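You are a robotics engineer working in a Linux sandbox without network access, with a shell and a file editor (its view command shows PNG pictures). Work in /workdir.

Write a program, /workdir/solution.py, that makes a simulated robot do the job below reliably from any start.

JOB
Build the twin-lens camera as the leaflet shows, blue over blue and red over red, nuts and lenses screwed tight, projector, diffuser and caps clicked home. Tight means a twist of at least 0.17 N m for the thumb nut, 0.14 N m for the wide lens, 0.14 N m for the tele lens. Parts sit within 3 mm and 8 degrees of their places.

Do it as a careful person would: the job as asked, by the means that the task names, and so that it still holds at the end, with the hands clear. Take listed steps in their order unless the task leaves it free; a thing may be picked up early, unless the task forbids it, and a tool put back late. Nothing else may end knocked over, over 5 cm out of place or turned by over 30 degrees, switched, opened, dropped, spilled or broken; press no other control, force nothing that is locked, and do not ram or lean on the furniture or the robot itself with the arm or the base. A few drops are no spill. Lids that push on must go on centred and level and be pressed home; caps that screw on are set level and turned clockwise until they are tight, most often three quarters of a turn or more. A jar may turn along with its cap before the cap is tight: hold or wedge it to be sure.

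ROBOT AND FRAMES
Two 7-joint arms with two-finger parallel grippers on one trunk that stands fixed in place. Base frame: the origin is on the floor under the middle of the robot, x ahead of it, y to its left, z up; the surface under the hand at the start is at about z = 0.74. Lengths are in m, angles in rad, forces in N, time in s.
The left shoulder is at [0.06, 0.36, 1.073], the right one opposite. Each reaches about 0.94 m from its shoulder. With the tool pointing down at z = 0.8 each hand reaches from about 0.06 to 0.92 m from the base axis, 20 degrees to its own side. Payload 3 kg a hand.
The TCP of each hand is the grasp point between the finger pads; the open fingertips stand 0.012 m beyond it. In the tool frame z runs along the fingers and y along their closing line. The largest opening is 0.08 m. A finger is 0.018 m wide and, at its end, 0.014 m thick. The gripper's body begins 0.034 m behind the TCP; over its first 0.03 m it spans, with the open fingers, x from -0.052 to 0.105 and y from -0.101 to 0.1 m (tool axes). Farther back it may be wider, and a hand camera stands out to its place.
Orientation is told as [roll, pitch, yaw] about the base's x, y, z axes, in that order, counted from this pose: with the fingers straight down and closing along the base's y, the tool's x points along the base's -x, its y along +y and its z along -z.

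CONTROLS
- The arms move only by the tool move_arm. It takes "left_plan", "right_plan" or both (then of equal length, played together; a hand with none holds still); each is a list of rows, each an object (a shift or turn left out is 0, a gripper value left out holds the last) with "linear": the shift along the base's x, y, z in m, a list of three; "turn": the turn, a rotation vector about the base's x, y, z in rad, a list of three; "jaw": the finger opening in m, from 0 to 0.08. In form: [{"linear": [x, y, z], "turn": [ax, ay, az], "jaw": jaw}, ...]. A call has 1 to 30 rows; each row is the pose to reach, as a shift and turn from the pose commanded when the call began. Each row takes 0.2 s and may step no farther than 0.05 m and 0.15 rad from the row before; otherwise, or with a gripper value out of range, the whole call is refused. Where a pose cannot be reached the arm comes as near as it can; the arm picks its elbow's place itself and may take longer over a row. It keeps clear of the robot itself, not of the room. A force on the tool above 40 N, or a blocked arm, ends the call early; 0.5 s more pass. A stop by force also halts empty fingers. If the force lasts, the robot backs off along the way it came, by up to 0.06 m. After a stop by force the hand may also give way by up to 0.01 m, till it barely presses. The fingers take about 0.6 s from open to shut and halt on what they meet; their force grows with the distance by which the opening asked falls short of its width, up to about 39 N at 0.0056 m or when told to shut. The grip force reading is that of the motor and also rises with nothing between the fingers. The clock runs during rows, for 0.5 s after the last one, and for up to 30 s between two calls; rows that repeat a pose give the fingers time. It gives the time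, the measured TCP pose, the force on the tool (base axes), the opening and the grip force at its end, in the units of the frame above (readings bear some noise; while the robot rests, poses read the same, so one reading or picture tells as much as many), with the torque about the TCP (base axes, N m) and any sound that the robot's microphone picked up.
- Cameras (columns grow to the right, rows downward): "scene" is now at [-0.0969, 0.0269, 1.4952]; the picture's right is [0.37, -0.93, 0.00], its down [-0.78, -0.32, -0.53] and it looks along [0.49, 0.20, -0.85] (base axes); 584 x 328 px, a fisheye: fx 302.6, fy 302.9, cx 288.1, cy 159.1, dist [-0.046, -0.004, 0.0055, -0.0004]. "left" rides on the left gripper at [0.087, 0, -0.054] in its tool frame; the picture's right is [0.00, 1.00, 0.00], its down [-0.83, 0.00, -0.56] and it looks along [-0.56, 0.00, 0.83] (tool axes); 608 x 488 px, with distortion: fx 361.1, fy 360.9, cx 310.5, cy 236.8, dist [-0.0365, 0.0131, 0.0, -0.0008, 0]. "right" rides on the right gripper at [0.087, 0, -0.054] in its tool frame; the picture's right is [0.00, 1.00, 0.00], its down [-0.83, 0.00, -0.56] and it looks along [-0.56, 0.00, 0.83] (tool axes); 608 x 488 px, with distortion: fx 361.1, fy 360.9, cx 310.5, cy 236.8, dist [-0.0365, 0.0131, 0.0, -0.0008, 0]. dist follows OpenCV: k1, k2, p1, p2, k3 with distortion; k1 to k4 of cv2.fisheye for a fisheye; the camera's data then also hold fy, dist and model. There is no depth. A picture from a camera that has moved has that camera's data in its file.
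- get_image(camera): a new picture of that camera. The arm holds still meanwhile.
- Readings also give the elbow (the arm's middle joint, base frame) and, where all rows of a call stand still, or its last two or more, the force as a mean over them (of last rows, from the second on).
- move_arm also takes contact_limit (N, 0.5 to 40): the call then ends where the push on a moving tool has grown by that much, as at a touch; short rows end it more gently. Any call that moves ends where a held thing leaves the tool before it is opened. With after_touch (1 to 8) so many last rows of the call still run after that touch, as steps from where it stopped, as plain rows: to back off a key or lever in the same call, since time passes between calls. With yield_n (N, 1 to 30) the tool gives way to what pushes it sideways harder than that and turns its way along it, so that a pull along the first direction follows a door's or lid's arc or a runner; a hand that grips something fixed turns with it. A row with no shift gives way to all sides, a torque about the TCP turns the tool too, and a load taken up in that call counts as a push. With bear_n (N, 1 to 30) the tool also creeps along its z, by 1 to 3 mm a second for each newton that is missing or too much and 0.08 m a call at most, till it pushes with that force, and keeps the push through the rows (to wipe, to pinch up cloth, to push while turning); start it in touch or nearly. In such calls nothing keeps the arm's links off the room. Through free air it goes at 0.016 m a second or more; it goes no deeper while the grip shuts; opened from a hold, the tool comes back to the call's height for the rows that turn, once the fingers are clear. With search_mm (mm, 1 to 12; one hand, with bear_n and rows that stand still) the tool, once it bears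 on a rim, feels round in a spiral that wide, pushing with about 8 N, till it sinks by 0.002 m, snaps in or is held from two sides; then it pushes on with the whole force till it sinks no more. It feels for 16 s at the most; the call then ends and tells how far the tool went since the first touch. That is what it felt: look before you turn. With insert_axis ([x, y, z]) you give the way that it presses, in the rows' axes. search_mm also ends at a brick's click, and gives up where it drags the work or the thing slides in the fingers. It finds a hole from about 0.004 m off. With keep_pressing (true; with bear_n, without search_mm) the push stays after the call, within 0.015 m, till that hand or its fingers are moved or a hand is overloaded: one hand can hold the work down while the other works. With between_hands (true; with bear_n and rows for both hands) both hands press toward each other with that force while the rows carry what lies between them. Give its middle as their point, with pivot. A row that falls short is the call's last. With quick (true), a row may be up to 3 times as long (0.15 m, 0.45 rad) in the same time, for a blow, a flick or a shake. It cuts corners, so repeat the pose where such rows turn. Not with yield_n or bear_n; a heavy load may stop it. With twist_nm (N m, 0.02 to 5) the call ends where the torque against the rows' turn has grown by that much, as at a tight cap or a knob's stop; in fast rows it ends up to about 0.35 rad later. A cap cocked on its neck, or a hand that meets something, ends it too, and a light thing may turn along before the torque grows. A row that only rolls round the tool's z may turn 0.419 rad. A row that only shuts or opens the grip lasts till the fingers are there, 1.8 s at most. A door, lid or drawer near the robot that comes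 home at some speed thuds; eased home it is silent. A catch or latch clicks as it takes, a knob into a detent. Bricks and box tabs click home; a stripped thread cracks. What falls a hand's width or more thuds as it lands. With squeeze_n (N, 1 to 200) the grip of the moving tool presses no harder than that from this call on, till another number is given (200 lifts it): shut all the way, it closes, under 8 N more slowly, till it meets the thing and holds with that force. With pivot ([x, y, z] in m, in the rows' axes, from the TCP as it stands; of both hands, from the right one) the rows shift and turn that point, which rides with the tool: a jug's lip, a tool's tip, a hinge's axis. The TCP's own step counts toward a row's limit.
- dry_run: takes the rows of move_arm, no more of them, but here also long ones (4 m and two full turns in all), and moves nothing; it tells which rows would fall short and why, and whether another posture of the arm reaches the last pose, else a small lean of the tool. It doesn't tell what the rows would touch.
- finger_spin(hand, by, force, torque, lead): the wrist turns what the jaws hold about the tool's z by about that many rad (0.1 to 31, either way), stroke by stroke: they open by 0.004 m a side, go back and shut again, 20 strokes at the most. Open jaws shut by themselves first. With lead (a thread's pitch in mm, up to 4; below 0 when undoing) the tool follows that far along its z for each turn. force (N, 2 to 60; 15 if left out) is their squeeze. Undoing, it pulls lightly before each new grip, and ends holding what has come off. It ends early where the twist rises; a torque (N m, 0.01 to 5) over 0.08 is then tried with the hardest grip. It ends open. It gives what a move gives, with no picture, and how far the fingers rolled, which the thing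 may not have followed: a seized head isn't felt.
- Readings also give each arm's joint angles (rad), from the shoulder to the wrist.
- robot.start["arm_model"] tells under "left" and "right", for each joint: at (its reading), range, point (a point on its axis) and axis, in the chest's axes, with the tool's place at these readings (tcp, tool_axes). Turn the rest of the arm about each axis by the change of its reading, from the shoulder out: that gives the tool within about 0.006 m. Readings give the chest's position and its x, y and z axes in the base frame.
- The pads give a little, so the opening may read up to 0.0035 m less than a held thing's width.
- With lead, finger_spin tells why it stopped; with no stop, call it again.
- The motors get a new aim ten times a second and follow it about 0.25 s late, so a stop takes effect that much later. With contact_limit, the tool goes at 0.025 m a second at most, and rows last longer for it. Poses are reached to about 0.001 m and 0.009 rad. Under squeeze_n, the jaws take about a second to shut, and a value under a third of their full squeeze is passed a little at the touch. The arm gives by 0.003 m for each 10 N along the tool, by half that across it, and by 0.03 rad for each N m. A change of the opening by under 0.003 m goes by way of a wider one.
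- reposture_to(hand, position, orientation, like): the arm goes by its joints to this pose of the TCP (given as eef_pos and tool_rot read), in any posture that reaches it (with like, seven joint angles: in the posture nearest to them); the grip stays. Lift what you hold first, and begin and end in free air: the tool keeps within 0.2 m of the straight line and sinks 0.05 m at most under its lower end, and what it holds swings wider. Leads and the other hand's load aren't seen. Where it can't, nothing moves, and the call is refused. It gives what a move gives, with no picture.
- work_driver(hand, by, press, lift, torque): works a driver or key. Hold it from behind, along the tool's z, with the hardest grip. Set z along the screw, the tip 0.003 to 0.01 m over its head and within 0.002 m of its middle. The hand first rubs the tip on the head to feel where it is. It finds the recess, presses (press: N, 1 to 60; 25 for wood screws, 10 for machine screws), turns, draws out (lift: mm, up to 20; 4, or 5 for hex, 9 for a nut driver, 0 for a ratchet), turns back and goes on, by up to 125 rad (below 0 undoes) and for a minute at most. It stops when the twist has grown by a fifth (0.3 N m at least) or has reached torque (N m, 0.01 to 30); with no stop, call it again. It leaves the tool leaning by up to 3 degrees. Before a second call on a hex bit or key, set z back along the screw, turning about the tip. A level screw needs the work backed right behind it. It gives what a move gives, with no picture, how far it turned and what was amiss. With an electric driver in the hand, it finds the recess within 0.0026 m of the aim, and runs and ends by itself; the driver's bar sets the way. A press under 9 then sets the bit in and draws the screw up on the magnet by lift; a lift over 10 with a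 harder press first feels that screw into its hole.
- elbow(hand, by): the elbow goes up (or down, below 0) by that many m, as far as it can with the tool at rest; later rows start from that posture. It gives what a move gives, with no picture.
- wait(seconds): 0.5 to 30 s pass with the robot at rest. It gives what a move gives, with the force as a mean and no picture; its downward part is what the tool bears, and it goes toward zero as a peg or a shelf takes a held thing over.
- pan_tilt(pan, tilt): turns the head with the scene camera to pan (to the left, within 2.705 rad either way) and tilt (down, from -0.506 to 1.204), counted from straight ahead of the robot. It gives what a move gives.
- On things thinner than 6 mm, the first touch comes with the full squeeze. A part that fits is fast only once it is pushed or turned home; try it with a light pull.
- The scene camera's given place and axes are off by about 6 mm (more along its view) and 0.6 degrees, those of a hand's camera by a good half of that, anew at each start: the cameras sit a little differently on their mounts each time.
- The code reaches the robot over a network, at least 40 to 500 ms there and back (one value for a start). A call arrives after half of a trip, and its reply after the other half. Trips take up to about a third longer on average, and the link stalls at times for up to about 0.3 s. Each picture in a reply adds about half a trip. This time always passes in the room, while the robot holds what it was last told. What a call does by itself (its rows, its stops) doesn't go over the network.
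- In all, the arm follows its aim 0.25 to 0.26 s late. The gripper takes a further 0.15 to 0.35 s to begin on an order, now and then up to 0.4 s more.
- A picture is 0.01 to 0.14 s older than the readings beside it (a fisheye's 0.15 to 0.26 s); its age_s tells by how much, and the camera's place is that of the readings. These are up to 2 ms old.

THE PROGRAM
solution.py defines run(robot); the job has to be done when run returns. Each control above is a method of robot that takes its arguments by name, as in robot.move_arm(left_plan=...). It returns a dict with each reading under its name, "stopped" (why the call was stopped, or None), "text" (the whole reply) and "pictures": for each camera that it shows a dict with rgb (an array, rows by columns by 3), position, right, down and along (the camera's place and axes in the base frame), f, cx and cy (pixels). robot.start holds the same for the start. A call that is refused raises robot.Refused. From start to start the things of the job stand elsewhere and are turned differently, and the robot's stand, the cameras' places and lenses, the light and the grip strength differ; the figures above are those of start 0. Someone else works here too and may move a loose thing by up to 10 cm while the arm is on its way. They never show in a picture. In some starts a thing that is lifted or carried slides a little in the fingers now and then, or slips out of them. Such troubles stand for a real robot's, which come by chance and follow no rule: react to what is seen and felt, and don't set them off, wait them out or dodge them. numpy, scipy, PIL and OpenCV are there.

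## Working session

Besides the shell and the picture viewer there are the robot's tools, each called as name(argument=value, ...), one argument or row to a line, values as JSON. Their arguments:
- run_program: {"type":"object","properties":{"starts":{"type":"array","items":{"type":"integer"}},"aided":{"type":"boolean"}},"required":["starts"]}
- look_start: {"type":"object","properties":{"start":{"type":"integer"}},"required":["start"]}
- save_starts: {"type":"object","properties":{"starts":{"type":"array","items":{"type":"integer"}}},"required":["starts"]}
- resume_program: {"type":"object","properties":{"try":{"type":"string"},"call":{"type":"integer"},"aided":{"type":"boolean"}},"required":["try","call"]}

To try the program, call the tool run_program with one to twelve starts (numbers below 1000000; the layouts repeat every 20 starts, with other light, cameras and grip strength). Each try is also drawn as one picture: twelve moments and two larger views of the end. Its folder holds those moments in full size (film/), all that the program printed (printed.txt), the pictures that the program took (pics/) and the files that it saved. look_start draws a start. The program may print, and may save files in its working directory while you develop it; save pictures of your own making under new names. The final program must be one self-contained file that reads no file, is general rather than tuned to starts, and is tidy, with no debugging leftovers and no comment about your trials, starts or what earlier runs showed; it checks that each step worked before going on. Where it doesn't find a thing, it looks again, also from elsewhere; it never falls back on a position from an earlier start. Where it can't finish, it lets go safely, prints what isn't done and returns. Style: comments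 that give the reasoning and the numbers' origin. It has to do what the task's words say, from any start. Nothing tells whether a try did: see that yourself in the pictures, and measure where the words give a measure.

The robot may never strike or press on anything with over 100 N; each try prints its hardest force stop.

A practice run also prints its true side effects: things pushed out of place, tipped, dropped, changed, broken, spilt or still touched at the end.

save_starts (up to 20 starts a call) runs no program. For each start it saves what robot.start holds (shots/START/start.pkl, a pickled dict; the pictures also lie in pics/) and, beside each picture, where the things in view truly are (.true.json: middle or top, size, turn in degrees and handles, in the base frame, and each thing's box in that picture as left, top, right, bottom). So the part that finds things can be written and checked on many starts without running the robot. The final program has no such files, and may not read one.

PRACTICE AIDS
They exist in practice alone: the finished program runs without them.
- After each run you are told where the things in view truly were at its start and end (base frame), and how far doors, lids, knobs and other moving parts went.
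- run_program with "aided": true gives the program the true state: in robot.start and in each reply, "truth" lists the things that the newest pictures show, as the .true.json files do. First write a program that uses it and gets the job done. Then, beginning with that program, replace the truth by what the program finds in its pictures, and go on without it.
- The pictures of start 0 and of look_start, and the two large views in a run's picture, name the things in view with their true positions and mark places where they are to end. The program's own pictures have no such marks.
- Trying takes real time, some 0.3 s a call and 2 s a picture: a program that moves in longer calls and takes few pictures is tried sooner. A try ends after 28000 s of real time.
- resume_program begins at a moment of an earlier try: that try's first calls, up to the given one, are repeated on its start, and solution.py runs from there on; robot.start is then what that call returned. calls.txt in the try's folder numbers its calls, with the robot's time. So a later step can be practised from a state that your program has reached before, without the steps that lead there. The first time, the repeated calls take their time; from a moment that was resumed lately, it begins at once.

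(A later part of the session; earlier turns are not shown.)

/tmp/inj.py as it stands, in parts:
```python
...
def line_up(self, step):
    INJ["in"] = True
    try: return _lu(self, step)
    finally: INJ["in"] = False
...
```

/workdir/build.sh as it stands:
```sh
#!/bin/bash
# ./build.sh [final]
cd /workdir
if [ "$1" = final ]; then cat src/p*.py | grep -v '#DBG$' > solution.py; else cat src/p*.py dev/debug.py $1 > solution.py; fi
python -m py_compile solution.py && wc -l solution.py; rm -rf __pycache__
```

```bash
cd /workdir; cat src/p5_bench.py; cat dev/debug.py
```

```text
# ---------------------------------------------------------------- the bench

Grip = namedtuple("Grip", "tip width")
# How high over a part's foot the fingertips go, and how wide the part is there (mm). The tips
# are as low as lets them clear the part's neighbours once it is in place.
GRIPS = {kind: Grip(tip * MM, width * MM) for kind, (tip, width) in {
    "board": (5.5, 26.6), "filter": (8, 19.4), "baffle": (10, 33), "projector": (13, 21.4),
    "spacer": (15, 15.4), "plate": (-4, 47.6), "nut": (6, 23.6), "diffuser": (9, 23),
    "wide": (20, 39.8), "tele": (37, 31), "blue cap": (2.5, 45.6), "red cap": (2.5, 36.6)}.items()}
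TIP = 12 * MM
# The fingers stand this much wider than a part when they come down round it, or let go of it.
WIDE, AJAR = 14 * MM, 8 * MM
# The gripper as the other hand's camera shows it, 5 mm oversize: the slim body, the lump behind
# it, the camera on its stalk, the body's wider top, and the wrist.
BODY = [box((26, 106), -70, -29, ANY), box((29, 27), -70, -36, ANY, at=(-28, 0)),
        box((55, 20), -110, -37, ANY, at=(55, 0)), box((57, 106), -110, -65, ANY),
        box((85, 106), -250, -100, ANY)]
# A hand this high over the table passes over the leaflet.
OVERHEAD = 0.295


def landing(held):
    """How to set a held part down: the hand's pitch, the part's remaining lean as a share of the
    angle at which it would tip, and whether it will stand.

    The gripper may lean till it is 4 mm nearer the table than the part is. A part that gets well
    within its tipping angle that way will stand; any other is laid on its side.
    """
    pitches = np.arange(-0.6, 1.15, 0.01)
    downs = np.c_[-np.sin(pitches), 0 * pitches, np.cos(pitches)]
    gripper = gripper_at(np.zeros(6), 0).within(hand_at(np.zeros(6)))
    blocked = 9 * (gripper.extent(downs) > held.extent(downs) + 4 * MM)
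    tilts = np.arccos(np.clip(-downs @ held.axes[:, 2], -1, 1))
    if held.kind in TWO_WAY:
        tilts = np.minimum(tilts, np.pi - tilts)
    foot = held.solids[0].radius or held.solids[0].half.min()
    leans = tilts / np.arctan(foot / (0.55 * held.height)) + blocked
    stands = leans.min() < 0.7
    if not stands:
        # A board on its side rests on an edge and on its barrel's rim, 25 degrees past level.
        side = np.radians(115 if held.kind == "board" else 90)
        leans = abs(tilts - side) / np.arctan(held.height / 2 / held.radius) + blocked
    return pitches[leans.argmin()], leans.min(), stands


def holds(part):
    """Where a part can be pinched as it lies: across its axis or by its ends, a board also by its
    edges. Each hold is the hand's yaw, a point, the width there, and what speaks against it."""
    level = min(part.axes.T[:2], key=lambda axis: abs(axis[2]))
    for yaw in np.arctan2(level[1], level[0]) + np.arange(24) * np.pi / 12:
        # How nearly the closing line runs along each of the part's axes.
        along = abs(rz(yaw)[:, 1] @ part.axes)
        # A plain tube is as wide near its ends as anywhere.
        shares = (0.1, 0.25, 0.5, 0.75, 0.9) if part.kind in TWO_WAY else (0.5, 0.75)
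        ways = [(GRIPS[part.kind].width, share, along[2]) for share in shares]
        ways += [(part.height, 0.5, flat(along))]
        if part.kind == "board":
            ways += [(2 * part.solids[0].half[0], 0.1, np.hypot(min(along[:2]), along[2]))]
        for width, share, skew in ways:
            # The pads square a part that is up to 0.2 rad askew.
            if skew < 0.2:
                flaw = 0.1 * skew + 0.1 * (part.kind in TWO_WAY and abs(share - 0.5) > 0.3)
                yield yaw, part.point(UP * part.height * share), width, flaw


class Bench:
    """What is known of the table, and the moves and looks that depend on it."""

    def __init__(self, robot):
        self.arms = [Arm(robot, side) for side in ("left", "right")]
        self.unparked = list(self.arms)
        self.table = 0.74
        self.ground = Ground(self.table, [])
        # The work is the base and all that is fitted to it.
        self.loose, self.work, self.fixed, self.clutter = [], [], [], np.zeros((0, 3))
        self.aim, self.shunned = None, []  # The pose being tried, and those that led to trouble.
        self.seats = []  # Where a part that slips from the fingers may drop into place.

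    def things(self, near, without=None):
        """The known things that may be in the way of a hand or a look at this point."""
        return [thing for thing in self.loose + self.work + self.fixed if thing is not without
                and flat(thing.position - near[:3]) < 0.2 + thing.radius]

    def obstacles(self, without=None):
        rims = [thing.edges(thing.position + UP)[0][::2]
                for thing in self.loose + self.work + self.fixed if thing is not without]
        return np.vstack(rims + [self.ground.leaflet])

    def gaps(self, pose, opening, points):
        """How much room the fingers' parts and the gripper's body have in this pose."""
        near = np.hypot(*(points - drawn_back(pose, 0.1)[:3])[:, :2].T) < 0.25
        return gripper_at(pose, opening).gaps(points[near])

    def merit(self, arm, pose, opening, points, room=0.5 * MM):
        """Rates a pose by its room, up to 15 mm, then by the arm's ease; None if it won't do."""
        strain = max(arm.strain(pose), arm.strain(drawn_back(pose, 0.06)))
        if np.isinf(strain) or gripper_at(pose, opening).bottom < self.table - MM / 2:
            return None
        gaps = self.gaps(pose, opening, points)
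        if gaps.min() < room:
            return None
        troubles = sum(flat(pose - bad) < 0.03 and abs(pose[5] - bad[5]) < 0.5
                       for bad in self.shunned)
        # The logarithm makes the first millimetres of room count most.
        ease = 8 * MM * np.log(np.minimum(gaps / MM, 15) + 2).sum()
        return ease - strain - troubles * 0.05

    def travel(self, arm, pose, opening=None):
        """Takes one hand to the pose, with the other one out of its way."""
        for other in [a for a in self.unparked if a is not arm]:
            self.park(other)
        self.unparked = [arm]
        self.cross(arm, pose, opening)
        if arm.pose[2] > pose[2] + 3 * MM:
            arm.go(pose)

    def cross(self, arm, pose, opening=None):
        """Goes to the pose, or to above it, just high enough to clear everything by 15 mm, and
        by 20 mm with a held part, which may slide down between the pads."""
        points, stops = self.obstacles(), np.array([arm.pose, pose])
        if abs(stops[:, 4]).max() > 0.3 and abs(pose - arm.pose)[3:].max() > 0.1:
            # The hand travels and turns upright, and leans only at the ends of its way.
            stops = stops[[0, 0, 1, 1]]
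            stops[1:3, 3:5] = 0

        def clear(pose):
            moving = [gripper_at(pose, 0.08)] + ([arm.load(pose)] if arm.held else [])
            return (min(thing.bottom for thing in moving) > self.table + 10 * MM
                    and self.gaps(pose, max(arm.opening, opening or 0), points).min() > 15 * MM
                    and all(load.gaps(points).min() > 20 * MM for load in moving[1:]))

        for level in np.arange(stops[:, 2].min(), 1.2, 0.01):
            stops[:, 2] = np.maximum(stops[:, 2], level)
            if all(map(clear, path_through(stops, 0.015))):
                break
        # Whatever falls from the hand rolls on at the hand's speed, so parts go at 0.1 m/s.
        for leg in np.split(stops, [3]):
            arm.go(*leg, jaw=opening, step=0.02 if arm.held else 0.045)
            arm.unwind()

    def park(self, arm):
        """Takes a hand up in front of its own shoulder, with its slim side to the other arm."""
        self.cross(arm, np.r_[0.6, 0.38 * arm.sign, self.table + 0.34, 0, 0, -arm.sign * np.pi / 2])

    def look_from(self, arm, pose):
        """Looks from this pose, or from as near to it as reach and room allow."""
        pose, points, opening = pose.copy(), self.obstacles(), None if arm.held else 0.08
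        out = pose[:2] - arm.shoulder[:2]
        # Drawn in closer than 0.35 m, an arm throws its elbow out behind.
        pose[:2] = arm.shoulder[:2] + out * np.clip(flat(out), 0.35, REACH - 0.02) / flat(out)
        while self.gaps(pose, opening or arm.opening, points).min() < 15 * MM:
            pose = raised(pose, 0.01)
        self.travel(arm, pose, opening)
        return arm.look()

    def nearest_arm(self, point):
        return min(self.arms, key=lambda arm: flat(point - arm.shoulder))

    # ------------------------------------------------------------ finding things

    def overviews(self, yaw):
        """Views of all that the arms reach. They slant by 23 degrees: steeper ones catch glare."""
        for arm, ys in zip(self.arms[::-1], ((-0.3, -0.08), (0.14, 0.36, 0.58))):
            for k, y in enumerate(ys):
                for x in (0.42, 0.55, 0.68)[::(-1) ** k]:
                    pose = np.r_[x, y, self.table + OVERHEAD, 0, 0.2, yaw * arm.sign]
                    yield arm, self.look_from(arm, pose)

    def views_round(self, point):
        """Views of a point's surroundings from three sides."""
        arm = self.nearest_arm(point)
        for turn in (0, 2, -2):
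            yaw = arm.easy_yaw(point) + turn
            yield self.look_from(arm, np.r_[point + rz(yaw) @ (0, 0, 0.19), 0, 0.1, yaw])

    def survey(self, wanted):
        """Finds the wanted things and the leaflet, and calibrates both cameras on the way."""
        views, sightings = [], []
        for yaw in (0, -1.2, 1):
            for arm, view in self.overviews(yaw):
                views.append((arm, view))
                sightings += detect(view, MODELS, self.table)
            self.ground = Ground(self.table, [view for _, view in views])
            if not self.take_stock(sightings, wanted):
                break
        if not self.work:
            raise Missing("the base was not found")
        for arm in self.arms:
            self.calibrate(arm)
        base, sightings = self.work, []
        for arm, view in views:
            view.remount(arm.mount)
            sightings += detect(view, MODELS, self.table)
        self.ground = Ground(self.table, [view for _, view in views])
        self.take_stock(sightings, wanted)
        self.work = base
        # Whatever else covers the table, as tape or a pen, is taken to be 30 mm high.
        cells = self.ground.cells[~self.ground.bare & (self.ground.inland > 0.015)]
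        gaps = np.min([footprint_gap(thing, cells) for thing in self.loose + self.work], 0)
        self.clutter = cells[gaps > 0.04] + UP * 0.03
        dbg_stock(self, sightings)  #DBG

    def take_stock(self, sightings, wanted):
        """Sets up the bench from the sightings; tells how many things are missing."""
        things = elect(sightings, wanted)
        self.work = [thing for thing in things if thing.kind == "base"]
        self.loose = [thing for thing in things if thing.kind != "base"]
        self.fixed = [Thing("rails", thing.position - UP * PLATE_REST * MM, thing.axes, RAILS)
                      for thing in things if thing.kind == "plate"]
        return len(wanted) - len(things)

    def calibrate(self, arm):
        """Finds how the camera sits on the hand, from eight views round the base or a part."""
        thing = self.work[0]
        if flat(thing.position - arm.shoulder) > REACH - 0.05:
            thing = min(self.loose, key=lambda t: abs(flat(t.position - arm.shoulder) - 0.62))
        for _ in range(3):
            views = []
            for k, turn in enumerate(np.linspace(2.2, -2.2, 8)):
                yaw = arm.easy_yaw(thing.position) + turn
                aside = (0, 0.05 * (-1) ** k, 0.13 + 0.03 * (k % 3 == 0))
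                pose = np.r_[thing.position + rz(yaw) @ aside, 0, 0, yaw]
                views.append(self.look_from(arm, pose))
            mount, found, share = fit_mount(views, thing, arm.mount,
                                            self.things(thing.position, thing))
            dbg("calibrate", arm.side, thing.kind, mount * 1000, found.position * 1000, share)  #DBG
            if share > 0.6:
                arm.mount = mount
                if thing is self.work[0]:
                    self.work = [found]
                return
            thing = self.find_work()[0] if thing is self.work[0] else self.seek_anew(thing)
        raise Trouble(f"the {arm.side} camera could not be calibrated")

    def sites(self, kind, first):
        """Places at which to look closely for a part: this one, then any odd ones within 0.45 m."""
        yield np.r_[first[:2], self.table]
        for yaw in (0, -1):
            known = self.loose + self.work + self.fixed
            clues = [Clues(view, known, self.ground) for _, view in self.overviews(yaw)]
            for suspect in suspects(clues, kind, known, self.ground.around(first, 0.45))[:4]:
                yield np.r_[suspect.position[:2], self.table]

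    def is_gone(self, part, views):
        """Whether the views show the place of a standing part, but none of them the part."""
        others = self.things(part.position, part)
        scores = [match(view, slide(view, part, 4 * MM, (0,), others), others, halo=True)
                  for view in views if in_sight(view, part, others) > 0.9]
        return self.stands(part) and max(scores, default=1) < 0.5

    def search(self, kind, site, gone):
        """The best find for a part round a site, with its score. What falls may push other things
        aside: the work is followed, and loose parts that have left their places go to gone."""
        views = list(self.views_round(site))
        if flat(site - self.work[0].position) < 0.2:
            any(self.follow_work(view, []) for view in views)
        gone += [part for part in self.things(site)
                 if part in self.loose and self.is_gone(part, views)]
        self.loose = [part for part in self.loose if part not in gone]
        known = self.loose + self.work + self.fixed
        clues = [Clues(view, known, self.ground) for view in views]
        seats, best = [seat for seat in self.seats if seat.kind == kind], (0, None)
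        for suspect in suspects(clues, kind, known, self.ground.around(site, 0.15)):
            if best[0] < SURE:
                best = max(best, hunt(clues, suspect, known, self.table, seats),
                           key=lambda found: found[0])
                dbg("seek", kind, suspect.position[:2] * 1000, round(best[0], 2), best[1].middle * 1000, round(np.degrees(best[1].tilt)), dbg_truth(best[1]))  #DBG
        return best

    def seek(self, kind, first):
        """Finds a part that is not on the bench's list, however it lies, and puts it there."""
        gone = []
        for site in self.sites(kind, first):
            score, part = self.search(kind, site, gone)
            if 0.25 < score < SURE and flat(part.middle - site) > 0.04:
                score, part = self.search(kind, np.r_[part.middle[:2], self.table], gone)
            if score > LIKELY:
                # Nothing rests on the flat table with a lean of a few degrees.
                if part.tilt < 0.1 and abs(part.position[2] - self.table) < 2.5 * MM:
                    part = Thing(kind, [*part.position[:2], self.table], rz(part.yaw))
                self.loose.append(part)
                for other in gone:
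                    dbg("gone", other.kind)  #DBG
                    self.seek(other.kind, other.middle)
                return part
        raise Missing(f"no {kind} was found")

    def seek_anew(self, part):
        self.loose.remove(part)
        return self.seek(part.kind, part.middle)

    def stands(self, part):
        """Whether the part is upright on the table; the plate may also be on its rails."""
        return part.tilt < 0.01 and part.position[2] < self.table + (PLATE_REST + 2) * MM

    def follow_work(self, view, others, reach=8 * MM, swing=0.06):
        """Updates the work's place, since it slides at a light push; False if it is not seen."""
        whole = merged(self.work)
        others = others + [t for t in self.things(whole.position) if t not in self.work]
        starts = [whole, locate(view, whole, reach, others, swing)[0]]
        found, share = pin_down(view, starts, (5 * MM, 5 * MM, 0, 0, 0, 0.04), others)
        # Slivers of the parts inside may be too thin to show their colour.
        score = match(view, found, others, halo=True, floor=0.3)
        dbg("  work", (found.position - whole.position) * 1000, round(found.yaw - whole.yaw, 4), round(share, 2), round(score, 2), dbg_truth(self.work[0].within(whole).on(found)))  #DBG
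        if share < 0.4 or score < 0.6:
            return False
        self.work = [thing.within(whole).on(found) for thing in self.work]
        return True

    def find_work(self):
        overviews = (view for yaw in (0, -1) for _, view in self.overviews(yaw))
        for view in chain(self.views_round(self.work[0].position), overviews):
            if self.follow_work(view, []) or self.follow_work(view, [], 0.12, 0.5):
                return self.work
        raise Missing("the base was not found again")

    # ------------------------------------------------------------ choosing grips

    def grips(self, arm, part, leans=(0,)):
        """The ways to take a part from above: merit, pose and width; the best come first."""
        grip, points, found = GRIPS[part.kind], self.obstacles(part), []
        yaws, offsets = np.arange(0, 6.2, np.pi / 24), [0]
        if part.kind == "plate":
            # Only across its width, and anywhere between its rails.
            yaws, offsets = (0, np.pi), np.arange(-48, 49, 12) * MM
        elif part.kind == "board":
            # At these angles its barrel is narrowest; at others it turns between the pads.
            yaws = np.radians(np.arange(15, 360, 30))
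        for yaw, lean, offset in grid(yaws, leans, offsets):
            # A leaning finger's corner, 9 mm off its middle, hangs lower than its tip would.
            position = part.point([offset, 0, grip.tip + TIP + 9 * MM * abs(lean)])
            turn = Rotation.from_matrix(part.axes) * Rotation.from_euler("yz", (lean, yaw))
            roll, pitch, yaw = turn.as_euler("xyz")
            pose = np.r_[position, roll, pitch, arm.wound(yaw, position)]
            pose = raised(pose, max(0, self.table + MM - hand_at(pose, grip.width + WIDE).bottom))
            merit = self.merit(arm, pose, grip.width + WIDE, points)
            if merit is not None:
                found.append((merit - 0.03 * abs(lean) - 0.5 * abs(offset), pose, grip.width))
        return sorted(found, key=lambda option: -option[0])

    def rescues(self, arm, part):
        """The ways to take a small part however it lies and however it is hemmed in. Those come
        first that hold it well, and after which it can be set down most nearly upright."""
        tops = part.middle + grid(*[np.arange(-60, 61, 5) * MM] * 2, [0])
        tops[:, 2] = surface(self.things(part.middle, part), tops)
        points = np.vstack([self.obstacles(part), tops[np.isfinite(tops[:, 2])]])
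        own, found = part.edges(part.middle + UP)[0], []
        # The fingertips go 3 or 7 mm past the point that is held. If nothing else fits, that
        # point may be 6 mm off their middle, which still leaves 3 mm of pad.
        for asides in ((0,), (-6 * MM, 6 * MM)):
            for yaw, point, width, flaw in holds(part):
                for pitch, depth, aside in grid(np.arange(-6, 7) / 10, (3 * MM, 7 * MM), asides):
                    pose = np.r_[point, 0, pitch, arm.wound(yaw, point)]
                    pose[:3] += rotation(pose) @ (aside, 0, TIP - depth)
                    merit = self.merit(arm, pose, width + AJAR, points)
                    if (merit is not None and self.gaps(pose, width, points).min() > 0.5 * MM
                            and self.gaps(pose, width + AJAR, own).min() > 0):
                        final, lean, stands = landing(part.within(hand_at(pose)))
                        merit += 0.2 * stands - 0.1 * lean ** 2 - 0.02 * (pitch ** 2 + final ** 2)
                        found.append((merit + 5 * depth - flaw - 40 * abs(aside), pose, width))
            if found:
                break
        return sorted(found, key=lambda option: -option[0])

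    def free_places(self, part, arms, wish):
        """Places on bare table that these arms reach. Those come first that are near, have the
        wished room (m) round them, and are 0.1 m from the table's edge."""
        bare = cv2.distanceTransform(self.ground.bare.astype(np.uint8), cv2.DIST_L2, 5)
        good = np.minimum(bare * Ground.CELL, self.ground.inland) > part.radius + 0.015
        for arm in arms:
            out = np.linalg.norm((self.ground.cells - arm.shoulder)[..., :2], axis=2)
            good &= (out > 0.33) & (out < 0.73)
        spots, inland = self.ground.cells[good][::7], self.ground.inland[good][::7]
        room = cKDTree(self.obstacles(part)[:, :2]).query(spots[:, :2])[0] - part.radius
        merits = (np.minimum(room, wish) + 0.6 * np.minimum(inland, 0.1)
                  - 0.1 * np.hypot(*(spots - part.position)[:, :2].T))
        return [spots[k] for k in np.argsort(-merits) if room[k] > 0.02]


# ---- development only
import pickle, time
np.set_printoptions(precision=1, suppress=True, linewidth=200)
DBG = {"n": 0, "t": 0, "truth": [], "t0": time.time()}
NAMES = {'base':'camera base','board':'sensor board','filter':'filter cell','baffle':'light baffle','spacer':'spacer','plate':'front plate','nut':'thumb nut','projector':'dot projector','diffuser':'diffuser','wide':'wide lens','tele':'tele lens','blue cap':'lens cap','red cap':'lens cap'}
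def dbg(*a): print(f"[{DBG['n']} {DBG['t']:.0f}s]", *a, flush=True)
def dbg_reply(arm, reply, options):
    s = reply["stopped"]
    if s and not any(w in s for w in ("as much as was asked", "twist", "torque")): dbg("  STOP", s[:150], np.r_[arm.pose[:3] * 1000, np.degrees(arm.pose[3:])])
    for l in reply["text"].splitlines():
        if "heard" in l and "snap" not in l: dbg("  HEARD", l)
def dbg_view(arm, view): view.n = DBG["n"]; DBG.setdefault("views", {})[view.n] = view if DBG.get("keep") else None
def dbg_truth(thing):
    T = [t for t in DBG["truth"] if t["name"] == NAMES[thing.kind]]
    if not T: return ""
    c = thing.point([0, 0, thing.height / 2])
    t = min(T, key=lambda t: np.linalg.norm(c - t["centre"]))
    return f"T{(np.array(t['centre']) - c) * 1000}" + (f"tilt{t['tilt']}" if t["tilt"] else "") + (f"yaw{wrap(t['yaw'] - np.degrees(thing.yaw), 90):.0f}" if thing.kind in KEYED else "")
def dbg_stock(bench, sightings):
    for c in bench.work + bench.loose:
        s = [round(s, 2) for s, t in sightings if t.kind == c.kind and flat(t.position - c.position) < .012]
        dbg("  stock", c.kind, c.position * 1000, round(np.degrees(c.yaw)), sorted(s)[::-1])
    dbg("  wrong", len(sightings), "leaflet", len(bench.ground.leaflet), "clutter", len(bench.clutter), np.unique(np.round(bench.clutter[:, :2] / .1).astype(int), axis=0).tolist())
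class TimeUp(BaseException): pass
class Log:
    def __init__(s, robot): s._r = robot; s.start = robot.start; s.Refused = robot.Refused
    def __getattr__(s, name):
        f = getattr(s._r, name)
        def g(**k):
            if time.time() - DBG['t0'] > DBG.get('limit', 3000) and not DBG.get('replay'): raise TimeUp()
            r = f(**k); DBG["n"] += 1; DBG["t"] = r.get("time_s", DBG["t"])
            DBG["truth"] = r.get("truth") or []
            if not DBG.get("replay"):
                e = {a: b for a, b in r.items() if a != "pictures"}
                e["pictures"] = {c: {a: b for a, b in p.items() if a != "rgb"} for c, p in r.get("pictures", {}).items()}
                with open("log.pkl", "ab") as o: pickle.dump((DBG["n"], name, k, e), o)
            return r
        return g
_run = run
def run(robot):
    if not DBG.get("replay"):
        st = dict(robot.start); st["pictures"] = {c: {a: b for a, b in p.items() if a != "rgb"} for c, p in st["pictures"].items()}
        pickle.dump(st, open("start.pkl", "wb"))
    try: _run(Log(robot))
    except TimeUp: dbg('TIME UP')
    dbg("real time", round(time.time() - DBG["t0"]), "cpu", round(time.process_time()))
```

```bash
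cd /workdir; sed -e 's/^INJ\["p"\], INJ\["max"\] = .*/INJ["p"], INJ["max"] = 0.35, 4; DBG["limit"] = 3600/' -e 's/    INJ\["in"\] = True/    INJ["in"] = step.kind not in ("board", "filter", "baffle", "projector")/' /tmp/inj.py > /tmp/inj2.py; tail -9 /tmp/inj2.py; ./build.sh /tmp/inj2.py; cat dev/digest.sh
```

```text
Log.__getattr__ = _inj
INJ["p"], INJ["max"] = 0.35, 4; DBG["limit"] = 3600
_lu = Job.line_up
def line_up(self, step):
    INJ["in"] = step.kind not in ("board", "filter", "baffle", "projector")
    try: return _lu(self, step)
    finally: INJ["in"] = False
Job.line_up = line_up
INJ["ok"] = lambda: INJ.get("in")
2114 solution.py
#!/bin/bash
# troubles of runs
for r in "$@"; do echo "#### $r"; grep -v -e unwind -e stock -e ' wrong' -e '  host' -e '  work' -e '  pick' -e '  aim' -e 'it sank' -e '  stroke' -e '  held' -e '  confirm' -e '  grip' -e '  touch' -e '  search' -e '  press' -e '== ' -e 'set down' -e tighten -e 'seek .* \[\]' $r/printed.txt | cut -c1-230 | uniq | head -${N:-25}; done
```

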